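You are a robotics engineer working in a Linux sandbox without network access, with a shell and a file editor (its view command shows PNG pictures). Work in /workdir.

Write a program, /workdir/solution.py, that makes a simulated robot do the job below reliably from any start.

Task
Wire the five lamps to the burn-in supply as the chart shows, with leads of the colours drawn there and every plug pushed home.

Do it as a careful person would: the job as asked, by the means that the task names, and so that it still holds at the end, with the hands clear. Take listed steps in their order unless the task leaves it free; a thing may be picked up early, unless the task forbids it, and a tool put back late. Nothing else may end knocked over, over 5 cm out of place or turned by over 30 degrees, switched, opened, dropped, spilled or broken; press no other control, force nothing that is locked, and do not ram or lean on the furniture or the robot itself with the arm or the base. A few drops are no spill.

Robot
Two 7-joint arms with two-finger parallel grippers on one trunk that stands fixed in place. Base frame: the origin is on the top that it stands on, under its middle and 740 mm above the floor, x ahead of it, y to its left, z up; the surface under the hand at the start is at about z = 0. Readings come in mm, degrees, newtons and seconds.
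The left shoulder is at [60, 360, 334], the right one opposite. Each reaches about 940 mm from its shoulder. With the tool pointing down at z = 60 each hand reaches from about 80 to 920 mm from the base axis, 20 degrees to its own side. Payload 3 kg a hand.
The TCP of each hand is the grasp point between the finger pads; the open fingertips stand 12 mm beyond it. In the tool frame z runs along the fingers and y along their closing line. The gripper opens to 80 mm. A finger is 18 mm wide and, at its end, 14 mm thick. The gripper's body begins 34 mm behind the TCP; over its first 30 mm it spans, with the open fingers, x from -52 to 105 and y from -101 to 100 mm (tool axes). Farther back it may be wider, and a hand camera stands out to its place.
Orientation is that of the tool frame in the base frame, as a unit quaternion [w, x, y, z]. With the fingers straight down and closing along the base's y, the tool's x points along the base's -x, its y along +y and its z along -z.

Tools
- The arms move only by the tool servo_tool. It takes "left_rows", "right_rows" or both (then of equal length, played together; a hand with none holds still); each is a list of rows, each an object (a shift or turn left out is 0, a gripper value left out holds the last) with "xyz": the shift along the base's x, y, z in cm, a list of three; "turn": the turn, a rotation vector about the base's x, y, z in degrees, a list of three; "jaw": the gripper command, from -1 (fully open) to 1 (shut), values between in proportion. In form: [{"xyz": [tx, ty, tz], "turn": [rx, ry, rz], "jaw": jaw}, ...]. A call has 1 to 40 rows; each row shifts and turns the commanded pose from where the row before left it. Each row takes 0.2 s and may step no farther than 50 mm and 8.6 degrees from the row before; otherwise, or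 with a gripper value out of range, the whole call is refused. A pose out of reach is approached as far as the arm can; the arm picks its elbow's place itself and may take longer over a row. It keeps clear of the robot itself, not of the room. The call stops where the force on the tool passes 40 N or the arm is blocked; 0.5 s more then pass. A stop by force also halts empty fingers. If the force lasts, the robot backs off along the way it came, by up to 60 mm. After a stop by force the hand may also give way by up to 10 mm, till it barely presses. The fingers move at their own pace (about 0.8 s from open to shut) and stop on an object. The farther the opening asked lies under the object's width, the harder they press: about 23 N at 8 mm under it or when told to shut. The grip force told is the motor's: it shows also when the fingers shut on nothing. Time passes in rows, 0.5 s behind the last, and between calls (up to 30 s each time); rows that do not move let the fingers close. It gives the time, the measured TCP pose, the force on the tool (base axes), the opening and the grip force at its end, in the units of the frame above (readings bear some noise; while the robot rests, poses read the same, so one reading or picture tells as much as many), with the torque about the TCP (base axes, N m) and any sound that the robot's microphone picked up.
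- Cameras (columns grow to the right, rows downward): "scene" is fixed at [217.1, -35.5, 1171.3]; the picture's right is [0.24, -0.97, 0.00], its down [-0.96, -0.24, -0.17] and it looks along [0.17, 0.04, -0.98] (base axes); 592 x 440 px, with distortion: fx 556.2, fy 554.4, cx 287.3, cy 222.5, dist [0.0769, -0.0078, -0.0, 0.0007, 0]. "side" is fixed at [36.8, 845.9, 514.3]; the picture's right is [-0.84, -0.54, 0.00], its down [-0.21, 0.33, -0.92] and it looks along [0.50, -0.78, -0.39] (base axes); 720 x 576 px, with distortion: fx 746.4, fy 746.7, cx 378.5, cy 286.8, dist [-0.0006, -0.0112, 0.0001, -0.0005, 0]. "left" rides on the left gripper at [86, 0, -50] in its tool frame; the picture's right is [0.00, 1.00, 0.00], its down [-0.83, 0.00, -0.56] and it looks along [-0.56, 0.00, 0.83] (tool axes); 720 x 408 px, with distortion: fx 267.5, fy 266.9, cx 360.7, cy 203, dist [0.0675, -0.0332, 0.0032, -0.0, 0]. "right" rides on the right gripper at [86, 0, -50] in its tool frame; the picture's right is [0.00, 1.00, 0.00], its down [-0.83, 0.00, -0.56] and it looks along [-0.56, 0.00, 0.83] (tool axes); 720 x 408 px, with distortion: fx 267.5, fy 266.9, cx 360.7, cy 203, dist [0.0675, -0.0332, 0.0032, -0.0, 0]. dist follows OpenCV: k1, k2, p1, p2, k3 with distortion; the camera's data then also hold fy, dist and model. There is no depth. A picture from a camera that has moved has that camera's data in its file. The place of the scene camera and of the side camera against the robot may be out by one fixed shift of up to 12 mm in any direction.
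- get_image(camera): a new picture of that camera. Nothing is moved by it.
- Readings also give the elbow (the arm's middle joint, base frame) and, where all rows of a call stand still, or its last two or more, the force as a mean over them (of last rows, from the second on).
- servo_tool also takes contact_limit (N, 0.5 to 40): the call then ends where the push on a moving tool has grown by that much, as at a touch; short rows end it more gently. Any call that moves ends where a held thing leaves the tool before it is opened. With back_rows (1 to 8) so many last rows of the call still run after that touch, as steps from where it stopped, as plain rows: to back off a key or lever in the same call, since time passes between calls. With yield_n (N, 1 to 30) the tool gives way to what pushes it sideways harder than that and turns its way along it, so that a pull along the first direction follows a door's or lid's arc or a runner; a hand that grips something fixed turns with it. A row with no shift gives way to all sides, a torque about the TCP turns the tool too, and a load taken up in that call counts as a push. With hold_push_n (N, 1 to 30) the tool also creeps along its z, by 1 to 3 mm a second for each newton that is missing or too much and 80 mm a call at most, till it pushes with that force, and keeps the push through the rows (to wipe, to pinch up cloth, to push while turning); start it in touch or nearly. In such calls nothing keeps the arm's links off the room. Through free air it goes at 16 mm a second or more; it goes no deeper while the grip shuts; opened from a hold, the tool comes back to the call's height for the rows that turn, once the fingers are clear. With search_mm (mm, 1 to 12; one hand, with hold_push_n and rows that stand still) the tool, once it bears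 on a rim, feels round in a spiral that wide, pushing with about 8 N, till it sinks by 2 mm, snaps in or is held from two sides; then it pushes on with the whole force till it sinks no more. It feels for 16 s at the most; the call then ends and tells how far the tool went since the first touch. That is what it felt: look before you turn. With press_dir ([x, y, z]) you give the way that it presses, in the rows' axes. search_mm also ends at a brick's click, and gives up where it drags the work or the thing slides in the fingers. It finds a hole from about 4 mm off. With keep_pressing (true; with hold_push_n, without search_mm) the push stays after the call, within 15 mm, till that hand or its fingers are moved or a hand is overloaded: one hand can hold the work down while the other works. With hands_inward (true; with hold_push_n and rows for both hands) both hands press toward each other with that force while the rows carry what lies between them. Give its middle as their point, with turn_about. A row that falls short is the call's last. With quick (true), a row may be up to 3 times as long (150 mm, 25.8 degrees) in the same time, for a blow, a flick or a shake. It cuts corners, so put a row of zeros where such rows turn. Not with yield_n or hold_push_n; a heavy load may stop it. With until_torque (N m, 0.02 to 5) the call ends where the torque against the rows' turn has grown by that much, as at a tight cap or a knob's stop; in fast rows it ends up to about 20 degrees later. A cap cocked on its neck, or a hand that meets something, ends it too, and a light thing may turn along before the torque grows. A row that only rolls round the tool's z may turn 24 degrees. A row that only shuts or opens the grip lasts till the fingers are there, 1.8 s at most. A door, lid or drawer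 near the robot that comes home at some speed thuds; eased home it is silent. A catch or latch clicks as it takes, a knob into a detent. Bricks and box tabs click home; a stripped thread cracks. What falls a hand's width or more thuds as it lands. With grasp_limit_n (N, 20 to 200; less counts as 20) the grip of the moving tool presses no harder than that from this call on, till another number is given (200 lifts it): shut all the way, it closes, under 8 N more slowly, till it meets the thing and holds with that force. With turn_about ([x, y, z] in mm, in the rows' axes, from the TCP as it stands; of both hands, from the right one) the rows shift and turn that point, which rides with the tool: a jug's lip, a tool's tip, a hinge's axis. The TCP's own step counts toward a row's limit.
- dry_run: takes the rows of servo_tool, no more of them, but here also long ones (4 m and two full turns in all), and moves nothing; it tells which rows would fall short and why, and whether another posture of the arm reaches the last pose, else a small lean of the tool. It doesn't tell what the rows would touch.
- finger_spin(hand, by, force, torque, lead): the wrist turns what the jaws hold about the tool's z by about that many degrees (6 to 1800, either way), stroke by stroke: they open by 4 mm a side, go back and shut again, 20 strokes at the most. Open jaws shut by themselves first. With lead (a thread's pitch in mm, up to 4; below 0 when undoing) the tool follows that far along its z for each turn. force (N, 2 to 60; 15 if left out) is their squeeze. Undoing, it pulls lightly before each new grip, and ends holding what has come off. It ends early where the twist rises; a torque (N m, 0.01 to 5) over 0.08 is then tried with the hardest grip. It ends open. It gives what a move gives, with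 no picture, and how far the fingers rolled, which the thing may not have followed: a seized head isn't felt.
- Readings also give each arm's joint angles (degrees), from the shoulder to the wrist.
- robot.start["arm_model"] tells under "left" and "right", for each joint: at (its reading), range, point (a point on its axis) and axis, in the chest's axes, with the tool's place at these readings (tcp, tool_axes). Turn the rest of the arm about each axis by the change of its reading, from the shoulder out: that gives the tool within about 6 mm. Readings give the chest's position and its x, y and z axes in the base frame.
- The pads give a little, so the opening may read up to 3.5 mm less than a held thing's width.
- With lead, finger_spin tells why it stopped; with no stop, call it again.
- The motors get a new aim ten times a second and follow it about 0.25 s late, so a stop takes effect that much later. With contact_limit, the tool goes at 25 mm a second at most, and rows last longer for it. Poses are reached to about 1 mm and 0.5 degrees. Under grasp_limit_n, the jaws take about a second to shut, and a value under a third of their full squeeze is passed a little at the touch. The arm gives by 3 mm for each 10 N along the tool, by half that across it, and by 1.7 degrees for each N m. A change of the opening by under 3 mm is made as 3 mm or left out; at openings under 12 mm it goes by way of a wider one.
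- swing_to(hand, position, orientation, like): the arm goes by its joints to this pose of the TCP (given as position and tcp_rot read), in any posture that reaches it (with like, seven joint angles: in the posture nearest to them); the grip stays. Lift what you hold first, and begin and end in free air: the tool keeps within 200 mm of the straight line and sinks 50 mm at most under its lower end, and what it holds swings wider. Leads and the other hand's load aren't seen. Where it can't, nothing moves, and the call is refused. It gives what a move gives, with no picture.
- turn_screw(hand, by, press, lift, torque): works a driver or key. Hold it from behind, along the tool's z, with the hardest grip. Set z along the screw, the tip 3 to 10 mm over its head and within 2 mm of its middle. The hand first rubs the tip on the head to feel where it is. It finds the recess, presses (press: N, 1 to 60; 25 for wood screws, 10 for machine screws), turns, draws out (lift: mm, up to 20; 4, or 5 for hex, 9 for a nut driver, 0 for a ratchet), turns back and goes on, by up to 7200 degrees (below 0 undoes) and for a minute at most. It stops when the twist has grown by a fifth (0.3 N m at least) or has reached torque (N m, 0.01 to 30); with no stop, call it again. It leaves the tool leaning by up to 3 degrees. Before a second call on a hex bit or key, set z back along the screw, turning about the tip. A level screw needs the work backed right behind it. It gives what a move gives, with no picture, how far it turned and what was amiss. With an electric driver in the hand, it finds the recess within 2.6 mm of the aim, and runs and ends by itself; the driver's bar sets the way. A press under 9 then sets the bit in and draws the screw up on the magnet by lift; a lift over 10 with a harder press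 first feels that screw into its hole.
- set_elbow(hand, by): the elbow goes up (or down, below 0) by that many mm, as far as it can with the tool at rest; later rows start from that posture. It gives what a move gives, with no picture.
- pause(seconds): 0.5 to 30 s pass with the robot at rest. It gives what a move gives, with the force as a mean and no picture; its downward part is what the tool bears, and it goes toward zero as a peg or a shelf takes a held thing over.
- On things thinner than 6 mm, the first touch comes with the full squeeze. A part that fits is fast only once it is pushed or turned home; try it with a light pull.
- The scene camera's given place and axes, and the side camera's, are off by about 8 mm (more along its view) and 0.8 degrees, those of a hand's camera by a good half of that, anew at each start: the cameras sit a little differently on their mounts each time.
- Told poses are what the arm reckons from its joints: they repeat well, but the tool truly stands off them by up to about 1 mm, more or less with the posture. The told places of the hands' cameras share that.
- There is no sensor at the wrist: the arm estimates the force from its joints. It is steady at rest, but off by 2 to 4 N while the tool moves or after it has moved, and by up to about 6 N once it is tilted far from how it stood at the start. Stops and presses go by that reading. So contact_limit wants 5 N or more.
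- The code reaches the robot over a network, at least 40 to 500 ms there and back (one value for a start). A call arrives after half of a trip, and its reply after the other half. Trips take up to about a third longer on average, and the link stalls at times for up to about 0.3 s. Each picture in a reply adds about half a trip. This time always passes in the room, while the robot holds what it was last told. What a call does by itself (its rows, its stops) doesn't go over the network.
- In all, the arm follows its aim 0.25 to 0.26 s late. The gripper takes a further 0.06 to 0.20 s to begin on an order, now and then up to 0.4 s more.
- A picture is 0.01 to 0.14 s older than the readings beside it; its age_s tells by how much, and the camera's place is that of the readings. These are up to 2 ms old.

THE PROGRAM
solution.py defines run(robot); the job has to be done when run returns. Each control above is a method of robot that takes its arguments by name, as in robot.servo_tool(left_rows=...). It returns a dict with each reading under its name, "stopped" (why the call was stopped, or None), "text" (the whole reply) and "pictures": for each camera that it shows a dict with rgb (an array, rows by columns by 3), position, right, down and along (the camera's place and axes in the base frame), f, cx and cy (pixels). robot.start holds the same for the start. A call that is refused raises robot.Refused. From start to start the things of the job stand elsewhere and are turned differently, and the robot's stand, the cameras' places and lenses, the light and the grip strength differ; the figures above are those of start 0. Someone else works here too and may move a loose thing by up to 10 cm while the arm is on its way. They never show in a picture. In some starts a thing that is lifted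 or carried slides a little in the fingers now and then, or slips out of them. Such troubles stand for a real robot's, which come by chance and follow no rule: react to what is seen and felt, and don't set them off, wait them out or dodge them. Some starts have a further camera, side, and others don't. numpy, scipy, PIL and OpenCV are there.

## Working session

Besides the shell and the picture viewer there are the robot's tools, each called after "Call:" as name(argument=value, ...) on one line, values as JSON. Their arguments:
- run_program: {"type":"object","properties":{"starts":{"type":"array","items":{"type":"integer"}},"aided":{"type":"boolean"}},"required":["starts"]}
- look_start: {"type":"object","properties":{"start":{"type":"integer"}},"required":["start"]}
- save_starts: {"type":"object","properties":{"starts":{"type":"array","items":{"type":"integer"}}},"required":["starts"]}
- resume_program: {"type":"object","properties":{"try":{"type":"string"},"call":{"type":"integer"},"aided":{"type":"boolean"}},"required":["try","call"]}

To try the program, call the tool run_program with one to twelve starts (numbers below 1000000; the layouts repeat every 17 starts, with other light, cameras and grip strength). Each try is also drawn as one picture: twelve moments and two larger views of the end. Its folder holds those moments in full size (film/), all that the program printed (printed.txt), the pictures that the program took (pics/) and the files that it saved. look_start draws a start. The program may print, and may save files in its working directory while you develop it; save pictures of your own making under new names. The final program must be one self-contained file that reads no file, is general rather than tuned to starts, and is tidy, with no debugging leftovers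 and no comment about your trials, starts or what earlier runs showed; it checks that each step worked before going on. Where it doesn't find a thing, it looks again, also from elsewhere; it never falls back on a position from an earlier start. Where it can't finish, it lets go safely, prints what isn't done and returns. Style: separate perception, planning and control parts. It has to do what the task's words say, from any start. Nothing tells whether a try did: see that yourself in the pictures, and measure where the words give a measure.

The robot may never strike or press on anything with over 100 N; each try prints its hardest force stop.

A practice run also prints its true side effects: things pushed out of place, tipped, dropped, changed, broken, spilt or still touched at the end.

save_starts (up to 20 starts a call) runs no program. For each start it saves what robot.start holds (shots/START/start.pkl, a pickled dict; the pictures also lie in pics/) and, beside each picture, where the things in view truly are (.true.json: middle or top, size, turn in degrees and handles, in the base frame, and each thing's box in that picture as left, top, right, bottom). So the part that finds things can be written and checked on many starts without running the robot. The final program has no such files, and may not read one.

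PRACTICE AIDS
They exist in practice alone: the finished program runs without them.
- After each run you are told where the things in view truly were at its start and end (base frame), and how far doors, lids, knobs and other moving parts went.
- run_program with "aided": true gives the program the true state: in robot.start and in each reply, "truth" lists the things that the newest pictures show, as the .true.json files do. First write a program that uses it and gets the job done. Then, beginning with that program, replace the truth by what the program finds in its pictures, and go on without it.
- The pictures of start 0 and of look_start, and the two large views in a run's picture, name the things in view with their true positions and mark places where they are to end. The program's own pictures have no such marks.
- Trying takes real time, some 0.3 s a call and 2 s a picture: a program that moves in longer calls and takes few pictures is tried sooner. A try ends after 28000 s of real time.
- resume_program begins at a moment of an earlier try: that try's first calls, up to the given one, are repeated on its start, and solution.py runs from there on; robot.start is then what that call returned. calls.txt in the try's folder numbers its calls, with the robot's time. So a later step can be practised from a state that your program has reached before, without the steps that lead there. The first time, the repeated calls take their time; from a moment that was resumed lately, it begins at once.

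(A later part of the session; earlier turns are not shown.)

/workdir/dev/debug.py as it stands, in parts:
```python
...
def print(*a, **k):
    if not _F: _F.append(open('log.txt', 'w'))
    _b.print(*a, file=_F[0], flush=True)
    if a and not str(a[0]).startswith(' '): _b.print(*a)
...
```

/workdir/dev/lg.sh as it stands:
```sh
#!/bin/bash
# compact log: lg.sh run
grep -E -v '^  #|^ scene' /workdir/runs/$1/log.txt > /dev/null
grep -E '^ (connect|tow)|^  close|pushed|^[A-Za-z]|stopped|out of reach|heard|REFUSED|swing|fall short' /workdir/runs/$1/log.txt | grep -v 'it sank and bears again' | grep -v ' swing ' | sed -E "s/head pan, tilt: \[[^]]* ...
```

Call:
run_program(starts=[203,204,205,206,207,208,209,210,213,215,216,219])

```text
start 203: the program ran to its end; ended at 1420 s after 408 calls; force stops 0; side effects: none; picture: runs/049_start203/film.png
truly, at the start (base frame, mm): red lead middle [258.0, 314.0, 4.0]; red plug middle [378.0, 321.0, 7.0], turned -95.0 degrees; red plug middle [373.0, 277.0, 7.0], turned -97.0 degrees; blue lead middle [270.0, 358.0, 4.0]; blue plug middle [377.0, 402.0, 7.0], turned -80.0 degrees; blue plug middle [394.0, 364.0, 7.0], turned -84.0 degrees; green lead middle [461.0, -145.0, 6.0]; green plug middle [584.0, -142.0, 7.0], turned -118.0 degrees; green plug middle [563.0, -181.0, 7.0], turned -118.0 degrees; black lead middle [325.0, 491.0, 3.0]; black plug middle [442.0, 516.0, 7.0], turned -89.0 degrees; black plug middle [443.0, 472.0, 7.0], turned -89.0 degrees; orange lead middle [373.0, -175.0, 3.0]; orange plug middle [496.0, -186.0, 7.0], turned -120.0 degrees; orange plug middle [474.0, -224.0, 7.0], turned -120.0 degrees; wiring chart middle [658.0, 514.0, 133.0], turned -79.0 degrees
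truly, at the end (base frame, mm): red lead middle [345.0, 187.0, 42.0]; red plug middle [366.0, 180.0, 40.0], turned 90.0 degrees; red plug middle [446.0, 115.0, 98.0], turned 90.0 degrees; blue lead middle [323.0, 185.0, 64.0]; blue plug middle [446.0, 180.0, 98.0], turned 92.0 degrees; blue plug middle [366.0, 115.0, 40.0], turned -90.0 degrees; green lead middle [320.0, -50.0, 46.0]; green plug middle [446.0, -80.0, 98.0], turned -90.0 degrees; green plug middle [366.0, 50.0, 40.0], turned -90.0 degrees; black lead middle [316.0, -22.0, 58.0]; black plug middle [366.0, -15.0, 40.0], turned -90.0 degrees; black plug middle [446.0, 50.0, 98.0], turned -90.0 degrees; orange lead middle [326.0, -9.0, 49.0]; orange plug middle [446.0, -15.0, 98.0], turned 90.0 degrees; orange plug middle [366.0, -80.0, 40.0], turned -90.0 degrees
inspect 0
gaps orange:-0.3 black:-0.2 green:-0.2 blue:-0.3 red:-0.7
done in 12 clock 1414
real time 1159 cpu 35

start 204: the program ran to its end; ended at 1179 s after 383 calls; force stops 0; side effects: none; picture: runs/049_start204/film.png
truly, at the start (base frame, mm): red lead middle [230.0, 157.0, 3.0]; red plug middle [345.0, 193.0, 7.0], turned -83.0 degrees; red plug middle [350.0, 149.0, 7.0], turned -83.0 degrees; blue lead middle [259.0, 241.0, 3.0]; blue plug middle [354.0, 315.0, 7.0], turned -62.0 degrees; blue plug middle [374.0, 276.0, 7.0], turned -62.0 degrees; green lead middle [352.0, -315.0, 3.0]; green plug middle [469.0, -289.0, 7.0], turned -88.0 degrees; green plug middle [471.0, -333.0, 7.0], turned -88.0 degrees; black lead middle [357.0, 345.0, 3.0]; black plug middle [458.0, 375.0, 7.0], turned -61.0 degrees; black plug middle [479.0, 336.0, 7.0], turned -61.0 degrees; orange lead middle [349.0,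 -501.0, 3.0]; orange plug middle [433.0, -415.0, 7.0], turned -55.0 degrees; orange plug middle [458.0, -451.0, 7.0], turned -55.0 degrees; wiring chart middle [676.0, 331.0, 133.0], turned -82.0 degrees
truly, at the end (base frame, mm): red lead middle [314.0, 20.0, 36.0]; red plug middle [366.0, 80.0, 40.0], turned -90.0 degrees; red plug middle [446.0, 15.0, 98.0], turned 65.0 degrees; blue lead middle [314.0, 81.0, 38.0]; blue plug middle [446.0, 80.0, 98.0], turned 91.0 degrees; blue plug middle [366.0, 15.0, 40.0], turned -90.0 degrees; green lead middle [310.0, -147.0, 40.0]; green plug middle [446.0, -180.0, 98.0], turned 90.0 degrees; green plug middle [366.0, -50.0, 40.0], turned -90.0 degrees; black lead middle [361.0, -63.0, 65.0]; black plug middle [366.0, -115.0, 40.0], turned -90.0 degrees; black plug middle [446.0, -50.0, 98.0], turned 90.0 degrees; orange lead middle [337.0, -193.0, 38.0]; orange plug middle [366.0, -180.0, 40.0], turned -90.0 degrees; orange plug middle [446.0, -115.0, 98.0], turned 90.0 degrees
inspect 0
gaps red:-0.4 blue:-0.2 black:-0.3 orange:0.2 green:-0.1
done in 11 clock 1173
real time 966 cpu 23

start 205: the program ran to its end; ended at 1263 s after 386 calls; force stops 0; side effects: none; picture: runs/049_start205/film.png
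truly, at the start (base frame, mm): red lead middle [338.0, 140.0, 3.0]; red plug middle [441.0, 202.0, 7.0], turned -70.0 degrees; red plug middle [457.0, 160.0, 7.0], turned -70.0 degrees; blue lead middle [284.0, 329.0, 3.0]; blue plug middle [402.0, 310.0, 7.0], turned -110.0 degrees; blue plug middle [387.0, 268.0, 7.0], turned -110.0 degrees; green lead middle [449.0, -272.0, 3.0]; green plug middle [572.0, -262.0, 7.0], turned -109.0 degrees; green plug middle [558.0, -304.0, 7.0], turned -109.0 degrees; black lead middle [310.0, 426.0, 3.0]; black plug middle [430.0, 439.0, 7.0], turned -94.0 degrees; black plug middle [426.0, 395.0, 7.0], turned -94.0 degrees; orange lead middle [311.0, -394.0, 3.0]; orange plug middle [431.0, -395.0, 7.0], turned -101.0 degrees; orange plug middle [423.0, -439.0, 7.0], turned -101.0 degrees; wiring chart middle [670.0, 254.0, 133.0], turned -79.0 degrees
truly, at the end (base frame, mm): red lead middle [321.0, 2.0, 40.0]; red plug middle [446.0, 15.0, 98.0], turned 90.0 degrees; red plug middle [366.0, 80.0, 40.0], turned -90.0 degrees; blue lead middle [318.0, 83.0, 37.0]; blue plug middle [446.0, 80.0, 98.0], turned 94.0 degrees; blue plug middle [366.0, 15.0, 40.0], turned -90.0 degrees; green lead middle [310.0, -146.0, 44.0]; green plug middle [446.0, -180.0, 98.0], turned 90.0 degrees; green plug middle [366.0, -50.0, 40.0], turned -89.0 degrees; black lead middle [314.0, -41.0, 41.0]; black plug middle [366.0, -115.0, 40.0], turned -90.0 degrees; black plug middle [446.0, -50.0, 98.0], turned 90.0 degrees; orange lead middle [344.0, -197.0, 38.0]; orange plug middle [366.0, -180.0, 40.0], turned -90.0 degrees; orange plug middle [446.0, -115.0, 98.0], turned 90.0 degrees
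inspect 0
gaps red:-0.5 blue:-0.1 black:0.1 orange:0.4 green:0.1
done in 11 clock 1258
real time 1036 cpu 27

start 206: the program ran to its end; ended at 1497 s after 409 calls; force stops 0; side effects: none; picture: runs/049_start206/film.png
truly, at the start (base frame, mm): red lead middle [364.0, 205.0, 4.0]; red plug middle [478.0, 152.0, 7.0], turned -126.0 degrees; red plug middle [441.0, 120.0, 7.0], turned -120.0 degrees; blue lead middle [335.0, 246.0, 3.0]; blue plug middle [456.0, 246.0, 7.0], turned -103.0 degrees; blue plug middle [446.0, 203.0, 7.0], turned -102.0 degrees; green lead middle [287.0, -396.0, 3.0]; green plug middle [390.0, -333.0, 7.0], turned -69.0 degrees; green plug middle [405.0, -375.0, 7.0], turned -69.0 degrees; black lead middle [361.0, 330.0, 3.0]; black plug middle [470.0, 379.0, 7.0], turned -76.0 degrees; black plug middle [482.0, 337.0, 7.0], turned -76.0 degrees; orange lead middle [458.0, -387.0, 5.0]; orange plug middle [567.0, -431.0, 7.0], turned -123.0 degrees; orange plug middle [542.0, -467.0, 7.0], turned -124.0 degrees; wiring chart middle [650.0, 360.0, 133.0], turned -85.0 degrees
truly, at the end (base frame, mm): red lead middle [328.0, 25.0, 42.0]; red plug middle [446.0, -35.0, 98.0], turned -91.0 degrees; red plug middle [366.0, 30.0, 40.0], turned 90.0 degrees; blue lead middle [321.0, 41.0, 55.0]; blue plug middle [366.0, -35.0, 40.0], turned -90.0 degrees; blue plug middle [446.0, 30.0, 98.0], turned -90.0 degrees; green lead middle [348.0, -121.0, 48.0]; green plug middle [446.0, -230.0, 98.0], turned 118.0 degrees; green plug middle [366.0, -100.0, 39.0], turned -90.0 degrees; black lead middle [320.0, -89.0, 34.0]; black plug middle [366.0, -165.0, 40.0], turned -90.0 degrees; black plug middle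 [446.0, -100.0, 98.0], turned 90.0 degrees; orange lead middle [328.0, -235.0, 42.0]; orange plug middle [366.0, -230.0, 40.0], turned -90.0 degrees; orange plug middle [446.0, -165.0, 98.0], turned 90.0 degrees
inspect 0
gaps black:-0.4 orange:-0.4 green:0.2 blue:-0.2 red:0.0
done in 12 clock 1492
real time 1158 cpu 48

start 207: the program ran to its end; ended at 1311 s after 387 calls; force stops 0; side effects: none; picture: runs/049_start207/film.png
truly, at the start (base frame, mm): red lead middle [343.0, 215.0, 3.0]; red plug middle [463.0, 218.0, 7.0], turned -100.0 degrees; red plug middle [456.0, 174.0, 7.0], turned -100.0 degrees; blue lead middle [276.0, 349.0, 4.0]; blue plug middle [390.0, 314.0, 7.0], turned -115.0 degrees; blue plug middle [370.0, 275.0, 7.0], turned -118.0 degrees; green lead middle [296.0, -266.0, 3.0]; green plug middle [415.0, -283.0, 7.0], turned -108.0 degrees; green plug middle [401.0, -324.0, 7.0], turned -108.0 degrees; black lead middle [266.0, 380.0, 6.0]; black plug middle [373.0, 432.0, 7.0], turned -75.0 degrees; black plug middle [389.0, 380.0, 7.0], turned -84.0 degrees; orange lead middle [401.0, -374.0, 3.0]; orange plug middle [521.0, -364.0, 7.0], turned -96.0 degrees; orange plug middle [516.0, -408.0, 7.0], turned -96.0 degrees; wiring chart middle [659.0, 352.0, 133.0], turned -79.0 degrees
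truly, at the end (base frame, mm): red lead middle [321.0, 3.0, 63.0]; red plug middle [366.0, 80.0, 40.0], turned -90.0 degrees; red plug middle [446.0, 15.0, 98.0], turned 91.0 degrees; blue lead middle [318.0, 85.0, 72.0]; blue plug middle [446.0, 80.0, 98.0], turned -91.0 degrees; blue plug middle [366.0, 15.0, 40.0], turned -90.0 degrees; green lead middle [341.0, -86.0, 59.0]; green plug middle [366.0, -50.0, 40.0], turned -90.0 degrees; green plug middle [446.0, -180.0, 98.0], turned 90.0 degrees; black lead middle [323.0, -37.0, 38.0]; black plug middle [366.0, -115.0, 40.0], turned -90.0 degrees; black plug middle [446.0, -50.0, 98.0], turned 88.0 degrees; orange lead middle [344.0, -196.0, 38.0]; orange plug middle [366.0, -180.0, 40.0], turned -90.0 degrees; orange plug middle [446.0, -115.0, 98.0], turned 90.0 degrees
inspect 0
gaps green:0.2 black:0.1 orange:0.4 blue:-0.1 red:-0.0
done in 11 clock 1306
real time 1032 cpu 27

start 208: the program ran to its end; ended at 1316 s after 411 calls; force stops 0; side effects: none; picture: runs/049_start208/film.png
truly, at the start (base frame, mm): red lead middle [217.0, 60.0, 3.0]; red plug middle [327.0, 107.0, 7.0], turned -77.0 degrees; red plug middle [337.0, 64.0, 7.0], turned -77.0 degrees; blue lead middle [410.0, 280.0, 3.0]; blue plug middle [524.0, 318.0, 7.0], turned -82.0 degrees; blue plug middle [530.0, 274.0, 7.0], turned -82.0 degrees; green lead middle [373.0, -334.0, 4.0]; green plug middle [472.0, -268.0, 7.0], turned -60.0 degrees; green plug middle [489.0, -303.0, 7.0], turned -68.0 degrees; black lead middle [398.0, 497.0, 3.0]; black plug middle [510.0, 452.0, 7.0], turned -123.0 degrees; black plug middle [486.0, 415.0, 7.0], turned -123.0 degrees; orange lead middle [318.0, -392.0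, 4.0]; orange plug middle [440.0, -396.0, 7.0], turned -99.0 degrees; orange plug middle [427.0, -443.0, 7.0], turned -105.0 degrees; wiring chart middle [701.0, 306.0, 133.0], turned -86.0 degrees
truly, at the end (base frame, mm): red lead middle [329.0, 7.0, 35.0]; red plug middle [446.0, 15.0, 98.0], turned -90.0 degrees; red plug middle [366.0, 80.0, 40.0], turned -87.0 degrees; blue lead middle [316.0, 81.0, 38.0]; blue plug middle [446.0, 80.0, 98.0], turned 91.0 degrees; blue plug middle [366.0, 15.0, 40.0], turned -90.0 degrees; green lead middle [309.0, -145.0, 38.0]; green plug middle [366.0, -50.0, 40.0], turned -90.0 degrees; green plug middle [446.0, -180.0, 98.0], turned -90.0 degrees; black lead middle [317.0, -38.0, 42.0]; black plug middle [366.0, -115.0, 40.0], turned -90.0 degrees; black plug middle [446.0, -50.0, 98.0], turned 90.0 degrees; orange lead middle [327.0, -103.0, 46.0]; orange plug middle [446.0, -115.0, 98.0], turned 90.0 degrees; orange plug middle [366.0, -180.0, 40.0], turned -90.0 degrees
inspect 0
gaps red:-0.2 blue:0.0 black:-0.2 orange:-0.4 green:-0.0
done in 12 clock 1311
real time 1136 cpu 47

start 209: the program ran to its end; ended at 1968 s after 637 calls; force stops 0; side effects: none; picture: runs/049_start209/film.png
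truly, at the start (base frame, mm): red lead middle [237.0, 158.0, 3.0]; red plug middle [337.0, 224.0, 7.0], turned -67.0 degrees; red plug middle [354.0, 184.0, 7.0], turned -67.0 degrees; blue lead middle [280.0, 302.0, 3.0]; blue plug middle [399.0, 314.0, 7.0], turned -95.0 degrees; blue plug middle [396.0, 270.0, 7.0], turned -95.0 degrees; green lead middle [325.0, -279.0, 3.0]; green plug middle [447.0, -266.0, 7.0], turned -106.0 degrees; green plug middle [435.0, -308.0, 7.0], turned -107.0 degrees; black lead middle [293.0, 432.0, 3.0]; black plug middle [413.0, 443.0, 7.0], turned -95.0 degrees; black plug middle [409.0, 400.0, 7.0], turned -95.0 degrees; orange lead middle [306.0, -379.0, 3.0]; orange plug middle [426.0, -387.0, 7.0], turned -104.0 degrees; orange plug middle [415.0, -430.0, 7.0], turned -104.0 degrees; wiring chart middle [597.0, 272.0, 133.0], turned -82.0 degrees
truly, at the end (base frame, mm): red lead middle [264.0, 21.0, 38.0]; red plug middle [316.0, 80.0, 40.0], turned -90.0 degrees; red plug middle [396.0, 15.0, 98.0], turned 87.0 degrees; blue lead middle [263.0, 84.0, 41.0]; blue plug middle [396.0, 80.0, 98.0], turned 90.0 degrees; blue plug middle [316.0, 15.0, 40.0], turned -90.0 degrees; green lead middle [276.0, -101.0, 48.0]; green plug middle [396.0, -180.0, 97.0], turned -90.0 degrees; green plug middle [316.0, -50.0, 40.0], turned 90.0 degrees; black lead middle [296.0, -133.0, 39.0]; black plug middle [316.0, -115.0, 40.0], turned -90.0 degrees; black plug middle [396.0, -50.0, 98.0], turned -90.0 degrees; orange lead middle [288.0, -191.0, 38.0]; orange plug middle [316.0, -180.0, 40.0], turned -90.0 degrees; orange plug middle [396.0, -115.0, 98.0], turned 90.0 degrees
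UNPLUG ('black', 'supply')
inspect 0
gaps red:-0.3 blue:-0.4 green:-0.2 black:-0.3 orange:0.9
inspect 0
gaps red:-0.2 blue:-0.3 green:-0.1 black:-0.0 orange:0.8
inspect 0
gaps red:-0.3 blue:-0.3 green:-0.0 black:-0.2 orange:0.3
done in 14 clock 1962
real time 1455 cpu 38

start 210: the program ran to its end; ended at 1247 s after 359 calls; force stops 0; side effects: none; picture: runs/049_start210/film.png
truly, at the start (base frame, mm): red lead middle [341.0, 216.0, 3.0]; red plug middle [464.0, 216.0, 7.0], turned -108.0 degrees; red plug middle [450.0, 174.0, 7.0], turned -108.0 degrees; blue lead middle [251.0, 250.0, 3.0]; blue plug middle [371.0, 256.0, 7.0], turned -98.0 degrees; blue plug middle [365.0, 212.0, 7.0], turned -98.0 degrees; green lead middle [307.0, -332.0, 3.0]; green plug middle [416.0, -281.0, 7.0], turned -76.0 degrees; green plug middle [426.0, -324.0, 7.0], turned -76.0 degrees; black lead middle [293.0, 391.0, 3.0]; black plug middle [404.0, 439.0, 7.0], turned -77.0 degrees; black plug middle [413.0, 396.0, 7.0], turned -77.0 degrees; orange lead middle [347.0, -446.0, 3.0]; orange plug middle [452.0, -386.0, 7.0], turned -70.0 degrees; orange plug middle [466.0, -427.0, 7.0], turned -70.0 degrees; wiring chart middle [670.0, 373.0, 133.0], turned -95.0 degrees
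truly, at the end (base frame, mm): red lead middle [320.0, 20.0, 38.0]; red plug middle [366.0, 80.0, 40.0], turned -90.0 degrees; red plug middle [446.0, 15.0, 98.0], turned 89.0 degrees; blue lead middle [321.0, 93.0, 37.0]; blue plug middle [366.0, 15.0, 40.0], turned -90.0 degrees; blue plug middle [446.0, 80.0, 98.0], turned 90.0 degrees; green lead middle [321.0, -141.0, 47.0]; green plug middle [446.0, -180.0, 98.0], turned 178.0 degrees; green plug middle [366.0, -50.0, 40.0], turned -90.0 degrees; black lead middle [319.0, -41.0, 33.0]; black plug middle [366.0, -115.0, 40.0], turned -90.0 degrees; black plug middle [446.0, -50.0, 98.0], turned 90.0 degrees; orange lead middle [343.0, -197.0, 38.0]; orange plug middle [366.0, -180.0, 40.0], turned -90.0 degrees; orange plug middle [446.0, -115.0, 98.0], turned 90.0 degrees
inspect 0
gaps black:-1.9 orange:-1.8 green:-1.8 red:-1.7 blue:-1.6
done in 10 clock 1241
real time 1012 cpu 28

start 213: the program ran to its end; ended at 1523 s after 458 calls; force stops 0; side effects: none; picture: runs/049_start213/film.png
truly, at the start (base frame, mm): red lead middle [311.0, 131.0, 3.0]; red plug middle [429.0, 106.0, 7.0], turned -112.0 degrees; red plug middle [412.0, 66.0, 7.0], turned -112.0 degrees; blue lead middle [253.0, 204.0, 3.0]; blue plug middle [369.0, 231.0, 7.0], turned -87.0 degrees; blue plug middle [372.0, 188.0, 7.0], turned -90.0 degrees; green lead middle [429.0, -466.0, 3.0]; green plug middle [525.0, -466.0, 7.0], turned -68.0 degrees; green plug middle [542.0, -506.0, 7.0], turned -68.0 degrees; black lead middle [252.0, 275.0, 3.0]; black plug middle [366.0, 314.0, 7.0], turned -82.0 degrees; black plug middle [372.0, 270.0, 7.0], turned -82.0 degrees; orange lead middle [329.0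, -526.0, 3.0]; orange plug middle [444.0, -489.0, 7.0], turned -83.0 degrees; orange plug middle [449.0, -533.0, 7.0], turned -83.0 degrees; wiring chart middle [636.0, 228.0, 133.0], turned -81.0 degrees
truly, at the end (base frame, mm): red lead middle [292.0, -4.0, 40.0]; red plug middle [316.0, -20.0, 40.0], turned 90.0 degrees; red plug middle [396.0, -85.0, 98.0], turned 90.0 degrees; blue lead middle [261.0, -21.0, 39.0]; blue plug middle [396.0, -20.0, 98.0], turned 95.0 degrees; blue plug middle [316.0, -85.0, 40.0], turned -90.0 degrees; green lead middle [310.0, -156.0, 55.0]; green plug middle [316.0, -150.0, 40.0], turned -90.0 degrees; green plug middle [396.0, -280.0, 98.0], turned -90.0 degrees; black lead middle [267.0, -138.0, 37.0]; black plug middle [316.0, -215.0, 40.0], turned -90.0 degrees; black plug middle [396.0, -150.0, 98.0], turned 90.0 degrees; orange lead middle [296.0, -210.0, 43.0]; orange plug middle [396.0, -215.0, 98.0], turned -89.0 degrees; orange plug middle [316.0, -280.0, 40.0], turned 93.0 degrees
MISSED orange
inspect 0
gaps black:-0.9 orange:-0.7 green:-0.4 blue:-0.4 red:-0.6
done in 14 clock 1517
real time 1277 cpu 42

start 215: the program ran to its end; ended at 1643 s after 464 calls; force stops 0; side effects: none; picture: runs/049_start215/film.png
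truly, at the start (base frame, mm): red lead middle [257.0, 167.0, 4.0]; red plug middle [360.0, 226.0, 7.0], turned -74.0 degrees; red plug middle [373.0, 184.0, 7.0], turned -74.0 degrees; blue lead middle [168.0, 155.0, 3.0]; blue plug middle [279.0, 199.0, 7.0], turned -79.0 degrees; blue plug middle [288.0, 156.0, 7.0], turned -79.0 degrees; green lead middle [314.0, -265.0, 4.0]; green plug middle [421.0, -290.0, 7.0], turned -123.0 degrees; green plug middle [420.0, -336.0, 7.0], turned -119.0 degrees; black lead middle [355.0, 253.0, 3.0]; black plug middle [448.0, 278.0, 7.0], turned -53.0 degrees; black plug middle [475.0, 243.0, 7.0], turned -53.0 degrees; orange lead middle [372.0, -308.0, 3.0]; orange plug middle [483.0, -355.0, 7.0], turned -124.0 degrees; orange plug middle [458.0, -391.0, 7.0], turned -123.0 degrees; wiring chart middle [636.0, 306.0, 133.0], turned -86.0 degrees
truly, at the end (base frame, mm): red lead middle [320.0, 73.0, 60.0]; red plug middle [316.0, 80.0, 40.0], turned -91.0 degrees; red plug middle [396.0, 15.0, 98.0], turned -90.0 degrees; blue lead middle [264.0, 76.0, 68.0]; blue plug middle [396.0, 80.0, 98.0], turned -90.0 degrees; blue plug middle [316.0, 15.0, 40.0], turned -90.0 degrees; green lead middle [272.0, -152.0, 42.0]; green plug middle [396.0, -180.0, 98.0], turned -90.0 degrees; green plug middle [316.0, -50.0, 40.0], turned -89.0 degrees; black lead middle [329.0, -135.0, 65.0]; black plug middle [396.0, -50.0, 98.0], turned 90.0 degrees; black plug middle [316.0, -115.0, 40.0], turned -90.0 degrees; orange lead middle [326.0, -202.0, 72.0]; orange plug middle [316.0, -180.0, 40.0], turned -90.0 degrees; orange plug middle [396.0, -115.0, 98.0], turned 92.0 degrees
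inspect 0
gaps blue:0.0 red:-0.0 orange:0.7 green:0.1 black:0.2
done in 14 clock 1638
real time 1375 cpu 55

start 216: the program ran to its end; ended at 1270 s after 386 calls; force stops 0; side effects: none; picture: runs/049_start216/film.png
truly, at the start (base frame, mm): red lead middle [253.0, 232.0, 3.0]; red plug middle [365.0, 189.0, 7.0], turned -122.0 degrees; red plug middle [342.0, 151.0, 7.0], turned -122.0 degrees; blue lead middle [357.0, 241.0, 3.0]; blue plug middle [469.0, 232.0, 7.0], turned -91.0 degrees; blue plug middle [468.0, 188.0, 7.0], turned -91.0 degrees; green lead middle [482.0, -444.0, 3.0]; green plug middle [574.0, -367.0, 7.0], turned -60.0 degrees; green plug middle [595.0, -405.0, 7.0], turned -60.0 degrees; black lead middle [363.0, 465.0, 3.0]; black plug middle [470.0, 411.0, 7.0], turned -127.0 degrees; black plug middle [444.0, 376.0, 7.0], turned -127.0 degrees; orange lead middle [296.0, -419.0, 3.0]; orange plug middle [414.0, -391.0, 7.0], turned -87.0 degrees; orange plug middle [416.0, -435.0, 7.0], turned -87.0 degrees; wiring chart middle [679.0, 313.0, 133.0], turned -91.0 degrees
truly, at the end (base frame, mm): red lead middle [325.0, 7.0, 39.0]; red plug middle [446.0, 15.0, 98.0], turned -90.0 degrees; red plug middle [366.0, 80.0, 40.0], turned -90.0 degrees; blue lead middle [314.0, 87.0, 41.0]; blue plug middle [366.0, 15.0, 40.0], turned -90.0 degrees; blue plug middle [446.0, 80.0, 98.0], turned 90.0 degrees; green lead middle [319.0, -141.0, 48.0]; green plug middle [446.0, -180.0, 98.0], turned 118.0 degrees; green plug middle [366.0, -50.0, 40.0], turned -90.0 degrees; black lead middle [313.0, -41.0, 41.0]; black plug middle [366.0, -115.0, 40.0], turned -90.0 degrees; black plug middle [446.0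, -50.0, 98.0], turned 90.0 degrees; orange lead middle [343.0, -196.0, 37.0]; orange plug middle [366.0, -180.0, 40.0], turned -90.0 degrees; orange plug middle [446.0, -115.0, 97.0], turned 78.0 degrees
inspect 0
gaps red:-0.5 blue:-0.5 black:-0.4 orange:-0.4 green:-0.3
done in 11 clock 1264
real time 1093 cpu 26

start 219: the program ran to its end; ended at 6093 s after 1859 calls; force stops 2, the hardest at 40 N; side effects: none; picture: runs/049_start219/film.png
truly, at the start (base frame, mm): red lead middle [282.0, 126.0, 4.0]; red plug middle [406.0, 101.0, 7.0], turned -113.0 degrees; red plug middle [374.0, 59.0, 7.0], turned -107.0 degrees; blue lead middle [262.0, 157.0, 3.0]; blue plug middle [378.0, 189.0, 7.0], turned -85.0 degrees; blue plug middle [381.0, 144.0, 7.0], turned -87.0 degrees; green lead middle [386.0, -461.0, 4.0]; green plug middle [493.0, -421.0, 7.0], turned -73.0 degrees; green plug middle [506.0, -463.0, 7.0], turned -73.0 degrees; black lead middle [288.0, 360.0, 3.0]; black plug middle [408.0, 356.0, 7.0], turned -102.0 degrees; black plug middle [398.0, 313.0, 7.0], turned -103.0 degrees; orange lead middle [305.0, -431.0, 3.0]; orange plug middle [425.0, -434.0, 7.0], turned -102.0 degrees; orange plug middle [416.0, -477.0, 7.0], turned -102.0 degrees; wiring chart middle [553.0, 274.0, 133.0], turned -93.0 degrees
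truly, at the end (base frame, mm): red lead middle [283.0, 127.0, 4.0]; red plug middle [406.0, 101.0, 7.0], turned -112.0 degrees; red plug middle [377.0, 57.0, 7.0], turned -113.0 degrees; blue lead middle [262.0, 156.0, 3.0]; blue plug middle [378.0, 188.0, 7.0], turned -85.0 degrees; blue plug middle [381.0, 140.0, 7.0], turned -84.0 degrees; green lead middle [416.0, 258.0, 24.0]; green plug middle [404.0, 381.0, 15.0], turned -125.0 degrees; green plug middle [319.0, 197.0, 12.0], turned -59.0 degrees; black lead middle [237.0, -181.0, 29.0]; black plug middle [269.0, -51.0, 7.0], turned 177.0 degrees; black plug middle [315.0, -215.0, 41.0], turned -141.0 degrees; orange lead middle [440.0, 285.0, 34.0]; orange plug middle [352.0, 144.0, 17.0], turned -177.0 degrees; orange plug middle [426.0, 440.0, 8.0], turned -130.0 degrees
UNPLUG ('orange', 'supply')
FAILED push orange
FAILED lay orange
MISSED orange
MISSED orange
FAILED lay orange
PUTBACK orange stopped in row 4 (left hand): the force on the tool changed by as much as was asked; the commanded pose now lies on the row's line, as far along as the tool got
inspect 1
gaps black:None orange:-0.4
UNPLUG ('green', 'lamp')
FAILED lay green
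UNPLUG ('black', 'supply')
UNPLUG ('orange', 'lamp')
UNPLUG ('orange', 'supply')
FAILED lay orange
inspect 1
gaps black:-0.6 green:-1.2 orange:-1.4
UNPLUG ('green', 'supply')
UNPLUG ('black', 'supply')
UNPLUG ('black', 'supply')
UNPLUG ('orange', 'supply')
MISSED orange
MISSED black
MISSED black
UNPLUG ('orange', 'lamp')
UNPLUG ('black', 'supply')
FAILED lay black
FAILED push black
inspect 1
gaps orange:-1.5 green:-1.4
UNPLUG ('orange', 'lamp')
UNPLUG ('green', 'supply')
FAILED lay green
FAILED push green
inspect 1
gaps orange:-1.1 black:-0.5
MISSED green
UNPLUG ('orange', 'supply')
Not done: too many attempts failed. Leads not known to be wired: red orange green blue black
real time 4813 cpu 229
```

```bash
cd /workdir; cat dev/lq.sh; dev/lq.sh 049_start219 200 | grep -v "STOPPED\|regrip" | head -90
```

```text
#!/bin/bash
/workdir/dev/lg.sh $1 ${2:-150} | grep -v "^ close '" | grep -v 'set_e\|heard: snap\|pushed again\|p=\[[^]]*, 1[0-9]\.[0-9]\] .*changed by\|^ #.* dry ' | sed -E 's/ j=\[[^]]*\]//; s/stopped in row [0-9]+ \([a-z ]*\): //; s/\(\[/[/g; s/\]\)/]/g' | awk '/^ (connect|tow)|^UNPLUG/{n++} {print}'
 connect 'black', 'left', [407.3, 355.8, 14.5], yaw=-13.3), cost=0.5, yaw=-13.3) supply [218.4 66. 7. ]
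 pushed black left [-4.4 -0.9 0. ] 1
 tow 'orange', 'right', [ 358.7, -463.6, 14.7], yaw=171.3, pitch=-15.0), cost=2.6, yaw=531.3, ahead=-49.0)
 connect 'orange', 'left', [380.6, 253.1, 14.5], yaw=-46.3), cost=1.6, yaw=-46.3) supply [263.8 59.7 7. ]
 pushed orange left [-4.9 -0.9 -0.5] 1
UNPLUG ('orange', 'supply')
 #137 servo l t=477 p=[286.7, -278.8, 47.4] w=13.1 heard: pop
 connect 'orange', 'left', [ 201.2, -105.8, 14.5], yaw=-124.8), cost=3.5, yaw=-124.8) supply [149.8 29. 7. ]
 pushed orange left [-26. 0.4 -0.2] 0
FAILED push orange
FAILED lay orange
 tow 'orange', 'left', [184.2, -92.9, 14.7], yaw=-94.6, pitch=-15.0), opening=36.0, cost=3.9, yaw=289.3, ahead=-73.0)
MISSED orange
 tow 'orange', 'right', [ 666.6, -734.4, 13. ], yaw=83.9), cost=4.0, yaw=83.9, ahead=60.0)
 close None
 #216 servo r t=761 p=[667.9, -734.9, 81.9] w=28.1 the force on the tool passed its limit at 40 N (the readings are from after the sto
MISSED orange
 tow 'orange', 'left', [ 202.7, -157.1, 14.7], yaw=-65.9, pitch=-15.0), cost=2.9, yaw=294.0, ahead=-133.0)
 #241 servo l t=817 p=[198.7, -159.9, 132.3] w=3.2 the force on the tool changed by as much as was asked; the commanded pose now lies 
FAILED lay orange
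PUTBACK orange the force on the tool changed by as much as was asked; the commanded pose now lies on the row's line, as far along as the tool got
 connect 'orange', 'left', [185.5, -46.4, 14.5], yaw=-260.0), cost=1.9, yaw=99.9) supply [293.5 -39. 7. ]
 #264 servo l t=901 p=[296.7, -48.4, 482.8] w=14.4 heard: pop 
 pushed orange left [ 5. -0.8 5. ] 1
inspect 1
gaps black:None orange:-0.4
 tow 'black', 'right', [224.7, -55.5, 13. ], yaw=232.9), opening=44.0, cost=2.4, yaw=232.9, ahead=-73.0)
 connect 'black', 'left', [355.8, 267.3, 14.5], yaw=-45.2), cost=1.5, yaw=-45.2) supply [205.4 114.3 7. ]
 pushed black left [-4.1 -1. -1. ] 1
 tow 'orange', 'right', [ 233.7, -114.5, 13. ], yaw=7.1e-15), cost=2.3, yaw=0.0, ahead=79.0)
 tow 'orange', 'right', [ 336.1, -458. , 13. ], yaw=40.7), cost=2.7, yaw=40.7, ahead=-97.0)
 tow 'orange', 'right', [ 330.5, -444.9, 13. ], yaw=40.8), cost=2.8, yaw=40.8, ahead=-97.0)
 tow 'orange', 'right', [ 307. , -514.3, 14.7], yaw=95.9, pitch=-15.0), opening=32.0, cost=4.3, yaw=443.9, ahead=-73.0)
 #447 servo r t=1452 p=[305.8, -515.0, 14.1] w=28.4 the force on the tool passed its limit at 40 N (the readings are from after the st
 connect 'orange', 'right', [ 375.6, -525. , 14.5], yaw=8.8), cost=2.3, yaw=8.8) lamp None
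 pushed orange right [-2.6 0.7 -1.7] 1
 connect 'green', 'right', [ 447.4, -473. , 14.5], yaw=13.3), cost=0.4, yaw=13.3) supply [211.3 76.4 7. ]
 pushed green right [-4.6 -0.1 -0.8] 1
 connect 'green', 'right', [200.8, 85.5, 14.5], yaw=92.6), cost=0.3, yaw=92.6) lamp None
 pushed green right [-3.7 0.5 -1. ] 1
UNPLUG ('green', 'lamp')
 #569 servo l t=1842 p=[365.8, -278.6, 105.1] w=13.1 heard: pop 
FAILED lay green
 pushed green left [-4.5 -0.8 -0.4] 1
UNPLUG ('black', 'supply')
UNPLUG ('orange', 'lamp')
 #643 servo l t=2025 p=[365.9, -214.1, 105.6] w=13.8 heard: pop 
UNPLUG ('orange', 'supply')
 #684 servo l t=2147 p=[294.2, -279.4, 53.1] w=14.1 heard: pop 
 #686 servo l t=2153 p=[292.1, -277.0, 141.1] w=14.2 the force on the tool changed by as much as was asked; the commanded pose now lies on
FAILED lay orange
 #687 servo l t=2157 p=[283.7, -279.1, 48.0] w=14.0 heard: pop 
 pushed orange left [-5.6 -0.1 2.3] 1
inspect 1
gaps black:-0.6 green:-1.2 orange:-1.4
UNPLUG ('green', 'supply')
 #750 servo l t=2298 p=[285.0, -149.0, 46.1] w=13.1 heard: pop 
UNPLUG ('black', 'supply')
 #792 servo l t=2462 p=[284.7, -213.2, 47.4] w=13.2 heard: pop 
 #794 servo l t=2506 p=[342.9, 110.7, 362.6] w=13.0 heard: thud 
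 connect 'black', 'left', [ 191.1, -111.7, 14.5], yaw=-122.8), cost=3.8, yaw=-122.8) supply [211.4 11.4 7. ]
 pushed black left [-4.4 -0.8 0.1] 1
UNPLUG ('black', 'supply')
 #864 servo l t=2736 p=[285.2, -213.3, 47.2] w=13.1 heard: pop 
UNPLUG ('orange', 'supply')
 #906 servo l t=2896 p=[286.3, -278.7, 47.1] w=12.9 heard: pop 
 connect 'orange', 'left', [196.5, -95.1, 14.5], yaw=-101.1), cost=1.1, yaw=-101.1) supply [ 97. -141.5 7. ]
 pushed orange left [-4.7 -0.9 -0.8] 1
 tow 'black', 'right', [250.6, -17.6, 13. ], yaw=-1.4), cost=2.5, yaw=358.5, ahead=151.0)
 connect 'green', 'right', [332.9, 237.4, 14.5], yaw=55.5), cost=0.5, yaw=55.5) supply [211.3 76.4 7. ]
 pushed green right [-5. -0.2 -0.3] 1
 tow 'black', 'right', [253. , 212.9, 14.5], yaw=38.0), cost=3.1, yaw=38.0)
 tow 'black', 'right', [273. , 249.1, 14.7], yaw=120.8, pitch=-15.0), cost=2.2, yaw=120.8, ahead=67.0)
 #1055 servo r t=3509 p=[369.6, 378.1, 217.0] w=79.8 right hand out of reach, approached as far as the arm can: row 4 (row 4: the arm is stretched; short by 31.0 mm and
 #1057 servo r t=3510 p=[370.8, 377.7, 218.8] w=79.8 right hand out of reach, approached as far as the arm can: row 2 (row 2: the arm is stretched; short by 28.0 mm and
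 #1058 servo r t=3511 p=[372.8, 376.6, 220.9] w=79.8 right hand out of reach, approached as far as the arm can: row 2 (row 2: the arm is stretched; short by 25.0 mm and
 #1062 servo r t=3527 p=[381.7, -499.5, 379.8] w=79.8 heard: thud, thud 
 tow 'black', 'right', [ 367.4, -423.6, 14.5], yaw=53.5), cost=0.6, yaw=53.5)
 tow 'black', 'right', [344. , 300.9, 14.5], yaw=55.7), cost=0.5, yaw=55.7)
 connect 'black', 'left', [240.2, 78.9, 14.5], yaw=-123.2), cost=0.6, yaw=-123.2) supply [318.7 74.9 7. ]
 pushed black left [-4.3 -1.3 -0.3] 1
 connect 'green', 'right', [193.2, 68.5, 14.5], yaw=105.4), cost=0.3, yaw=105.4) lamp None
 pushed green right [-3.8 0.9 -1.2] 1
 connect 'orange', 'left', [ 121.1, -119.9, 14.5], yaw=-215.0), opening=78.0, cost=3.0, yaw=144.9) lamp None
 close None
MISSED orange
 tow 'orange', 'left', [ 171.9, -154.5, 13. ], yaw=-218.3), opening=78.0, cost=3.7, yaw=141.6, ahead=55.0)
 connect 'orange', 'left', [168.6, 35.8, 14.5], yaw=-204.4), cost=0.5, yaw=155.5) lamp None
 pushed orange left [-4.6 -1.4 0.3] 1
 tow 'black', 'right', [ 232. , -102.5, 15.4], yaw=116.4, pitch=32.0), opening=79, cost=6.3, yaw=92.4, ahead=79.0)
```

View /workdir/runs/049_start219/film.png

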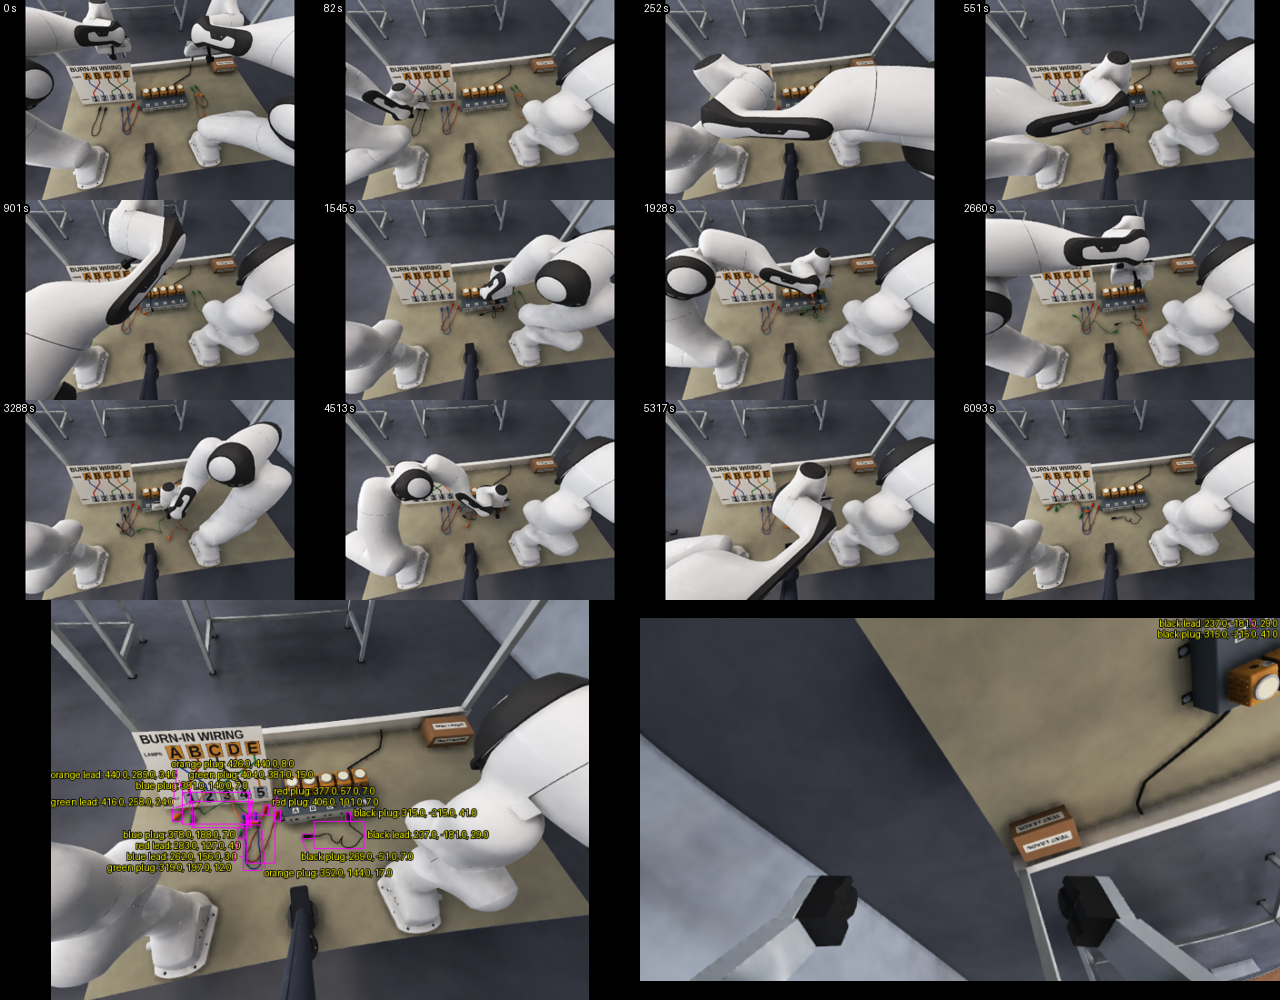

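```bash
cd /workdir/dev; cat mm.py t62.py; python3 mm.py 049_start219:0,1,2,3,4,5
```

```text
# mm.py RUN:k,k,k ... : mosaics of chosen surveys of several runs (cropped)
from lib import *; from shots import *; import sys,re
st=2.0; ims=[]
for arg in sys.argv[1:]:
    run,ks=arg.split(':'); L=load(run); log=open(f'/workdir/runs/{run}/log.txt').read().split('\n'); sv=[];cur=[]
    for l in log:
        m=re.search(r'shot(\d+)',l)
        if m and 'survey' in L[int(m[1])]['by']: cur.append(L[int(m[1])])
        if l.startswith(' scene'): sv.append([cur,[]]); cur=[]
        if sv and l.startswith((' connect',' tow')): sv[-1][1].append(l)
    xs=np.arange(600,70,-st); ys=np.arange(460,-540,-st); G=grid([0,0,5],heading(0),heading(90),xs,ys)
    px=lambda p:(int((460-p[1])/st),int((600-p[0])/st))
    for k in map(int,ks.split(',')):
        shots,notes=sv[k]; im=np.zeros(G.shape,np.float32); best=np.full(G.shape[:2],1e9)
        for s in shots[:3] if len(shots)<4 else [shots[0],shots[1],shots[4]]:
            v=View(s['pic']); d=np.linalg.norm((G-v.position)[...,:2]*[.5,1],axis=-1); d[~(v.shows(G)&(v.project(G)[...,1]<v.finger_row))]=1e9
            c=v.sample(G); c*=np.array([170,160,135])/np.median(c[d<1e8],axis=0)
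            im[d<best]=c[d<best]; best=np.minimum(best,d)
        im=np.clip(im,0,255).astype(np.uint8); t=run[-2:]+':'+str(k)
        for n in notes:
            A=[np.array(x.replace(',',' ').split(),float) for x in re.findall(r'\[([-0-9., ]+)\]',n)]
            t+=' '+n.split()[0]+' '+' '.join(re.findall(r"'(\w+)'",n)[:2]); cv2.circle(im,px(A[0]),9,(255,255,0),1)
            if 'None' not in n[-6:]: cv2.drawMarker(im,px(A[-1]),(255,0,255),0,12,1)
        cv2.putText(im,t,(4,14),0,.5,(0,255,255),1); ims.append(im)
save('a.png',tile(ims,3))
from replay import *; import sys
ims=[]
for a in sys.argv[1:]:
    run,_,ks=a.partition(':'); plan,m,L,scene,n=replay(run)
    for k in map(int,ks.split(',')):
        sc=scene(k); im=np.full((300,520,3),200,np.uint8); px=lambda p:(int((480-p[1])/2),int((640-p[0])/2))
        for c,col in zip(COLOURS,[(255,0,0),(255,128,0),(0,160,0),(0,0,255),(0,0,0)]):
            for p in sc.marks[c]: cv2.circle(im,px(p),0,col,-1)
        cv2.polylines(im,[np.array([px(p) for p in plan.supply.world([[0,-173,0],[0,173,0],[171,173,0],[171,-173,0]])])],True,(90,90,90))
        t=next(iter(plan.tasks(sc,plan.wanted(),4)),None)
        if t:
            cv2.circle(im,px(t.hold.pose.xyz),8,(255,255,0),1); e=t.spot if t.connects else t.way[-1].xyz
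            if e is not None: cv2.drawMarker(im,px(e),(255,0,255),0,12,1)
            cv2.putText(im,f"{run[-3:]}:{k} {t.hold.colour} {'conn' if t.connects else 'move'} {t.cost:.1f}",(4,14),0,.5,(0,0,0),1)
        ims.append(im)
save('a.png',tile(ims,3))
```

View /workdir/v/a.png

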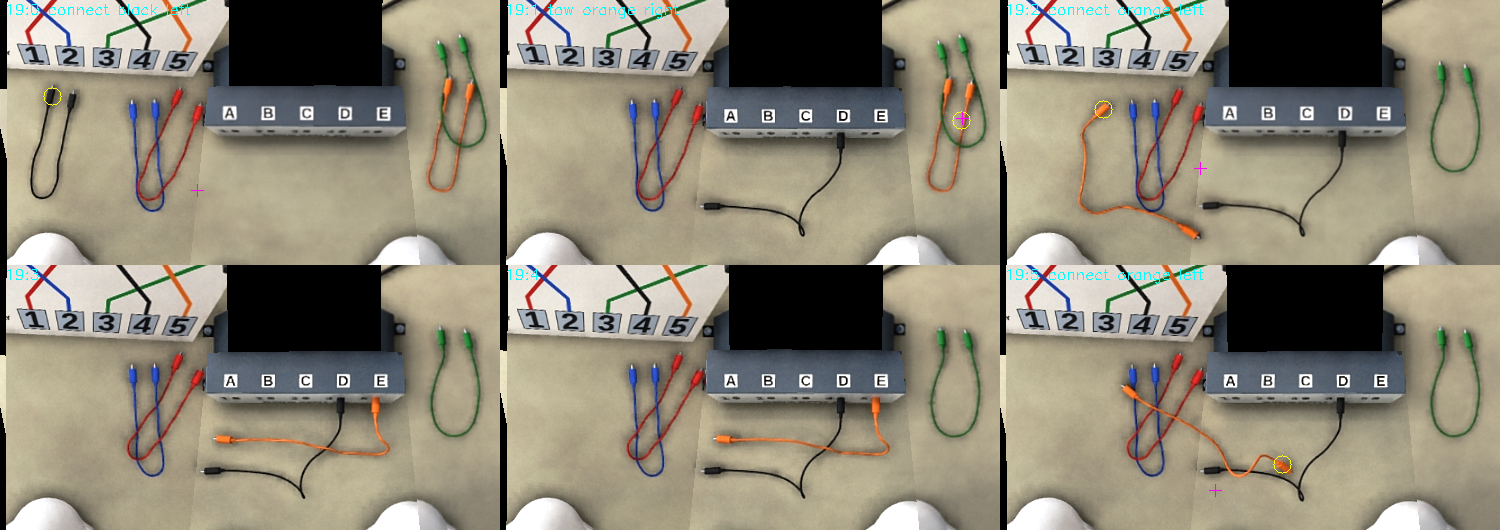

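```bash
cd /workdir; cat > dev/t71.py <<'E'
import re,glob,sys,os
rows=[]
for f in sorted(glob.glob('/workdir/runs/0*/log.txt')):
    run=f.split('/')[3]
    if run[:3] not in sys.argv[1:]: continue
    T=open(f).read(); st=int(run.split('start')[1]); seq=''
    for l in T.split('\n'):
        c=re.search(r"colour='(\w+)'",l); k={'red':'r','blue':'b','black':'k','green':'g','orange':'o'}
        if l.startswith(' tow'): seq+='~'+k[c[1]]
        elif l.startswith(' connect'): seq+=' '+(k[c[1]] if ' supply ' in l else k[c[1]].upper())
        elif l.startswith('UNPLUG'): seq+=' UN'
        elif l.startswith(('MISSED','FAILED push','PUTBACK')): seq+='!'
    rows.append((st%17,run,seq[:110],'' if 'done in' in T else 'FAIL'))
for r in sorted(rows): print(*r)
E
python3 dev/t71.py 037 042 045 048 049
```

```text
0 042_start136  r b B R k o O g~g!~g G K 
0 045_start153  r b B R k o O g G~k K 
0 049_start204  r b B R k o O g G~k K 
1 037_start120 ~r r b B R k o O g~g! G! K UN~g G~k K 
1 042_start137 ~r r b B R k o O g~g!~g k K UN g~g G 
1 045_start154 ~r r b B R k o O g G K 
1 048_start171 ~r r b B R k o O g G K 
1 049_start205 ~r r b B R k o O g G K 
2 037_start121  k o O g G K b~r r R B 
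2 045_start155  k o O g G K b~r~r r R B 
2 049_start206  k o O g G K b~r~r r R B 
3 037_start122 ~g g k K o O G b r R B 
3 042_start139 ~g g k K o O G b r R B 
3 045_start156 ~g g k K o O G b r R B 
3 049_start207 ~g g k K o O G b r R B 
4 037_start123 ~r r b B R k o O~g g~g G K 
4 042_start140 ~r r b B R k o O~g~g g~g G K 
4 045_start157 ~r r b B R k! k o O~g g G~k!~r!~r R k~k K 
4 048_start174 ~r r b B R k o O~g g G K 
4 049_start208 ~r r b B R k o O~g g G K 
5 037_start124  r b B R~g g k~k!~k!~k K o O G 
5 042_start141  r b B R~g g k~k~k K o O G 
5 045_start158  r b B R~g g k K o O G 
5 049_start209  r b B R~g g k UN k~k K o O G 
6 037_start125  k o O g G K r b B R 
6 045_start159  k o O g G K r b B~r R 
6 049_start210  k o O g G K r b B R 
7 037_start126  r b B R~g g k~k K o O G 
7 045_start160  r b B R~g g k~k~k K o O G 
8 037_start127 ~r r b B R g k K~o o O G 
8 048_start178 ~r r b B R g k~k~k K o O G 
9 037_start128  k~o o O g G K b~r r R B 
9 042_start145  k~o o O g G K b r!~r r R B 
9 045_start162  k~o o O g G!~g G K b~r r R B 
9 048_start179  k~o o O g~g!~k~k K~g G b~r r R B 
9 049_start213  k~o o~o!~o O g G K b~r r R B 
10 042_start146  k~o o O g G K r b B R 
10 048_start180  k o!~o~o o O g G K r b B R 
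11 037_start130 ~b b~r r~r!~b B~r R o! o g k K~o O~g!~g! FAIL
11 042_start147 ~b! b~r! r R B k o O g G~k~k! K 
11 045_start164  b! o g k K G O r~b b B R UN UN! UN UN~k!~k~k~k k K R G O UN~k!~k k UN~o!~o! UN~o~o O UN UN g G O 
11 048_start181 ~b b~r r R!~r!~r R B~g o g k O G~k K 
11 048_start198 ~b b~r r R B~g g! g o k K O G 
11 049_start215 ~b b~r r~r R B o g k K G~o O 
12 042_start148 ~r r b B R k o O g G K 
12 048_start182 ~r r b B R k o O g G K 
12 049_start216 ~r r b B R k o O g G K 
13 042_start149  k o O~g g~g~g G K b~r r R B 
13 048_start183  k o O~g!~g g G K b~r r R B 
14 042_start150  b r R B g k K o O G 
14 048_start184  b r! r R B g k~k K o O G 
15 037_start134  k~o o~o!~o!~o! O g G K~r r b B~r R 
15 042_start151  k~o o!~o! k~o~o o O g G K b B UN UN FAIL
15 045_start168  k~o o~o O g G~k K b~r r R~b B 
15 048_start185  k~o o~o O!~o! O!~o!~o~o~o O g G K b~r r R B 
15 048_start202  k~o o UN o~o! k O g G~k K b~r r R B 
15 049_start219  k~o o UN o!~o!~o!~o! o~k k~o~o~o~o O g G UN UN UN UN UN UN k UN UN o~k g~k~k~k~k k G O!~o O~k!~k! UN UN!~k~k~ FAIL
16 037_start135  o k O g G K b r R UN UN b B R 
16 045_start152  o k O g G K b~r~r r R B 
16 049_start203  o k O g G K b~r r R~b B 
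```

```bash
cd /workdir/dev; python3 mm.py 037_start134:2,3 045_start168:2,3 048_start185:2,3 048_start202:2,3 049_start213:2,3 048_start179:2,3; sed -i 's/tile(ims,3)/tile(ims,int(__import__("os").environ.get("C",3)))/' mm.py;  C=4 python3 mm.py 037_start134:2,3 045_start168:2,3 048_start185:2,3 048_start202:2,3 049_start213:2,3 048_start179:2,3
```

```text
(no output)
```

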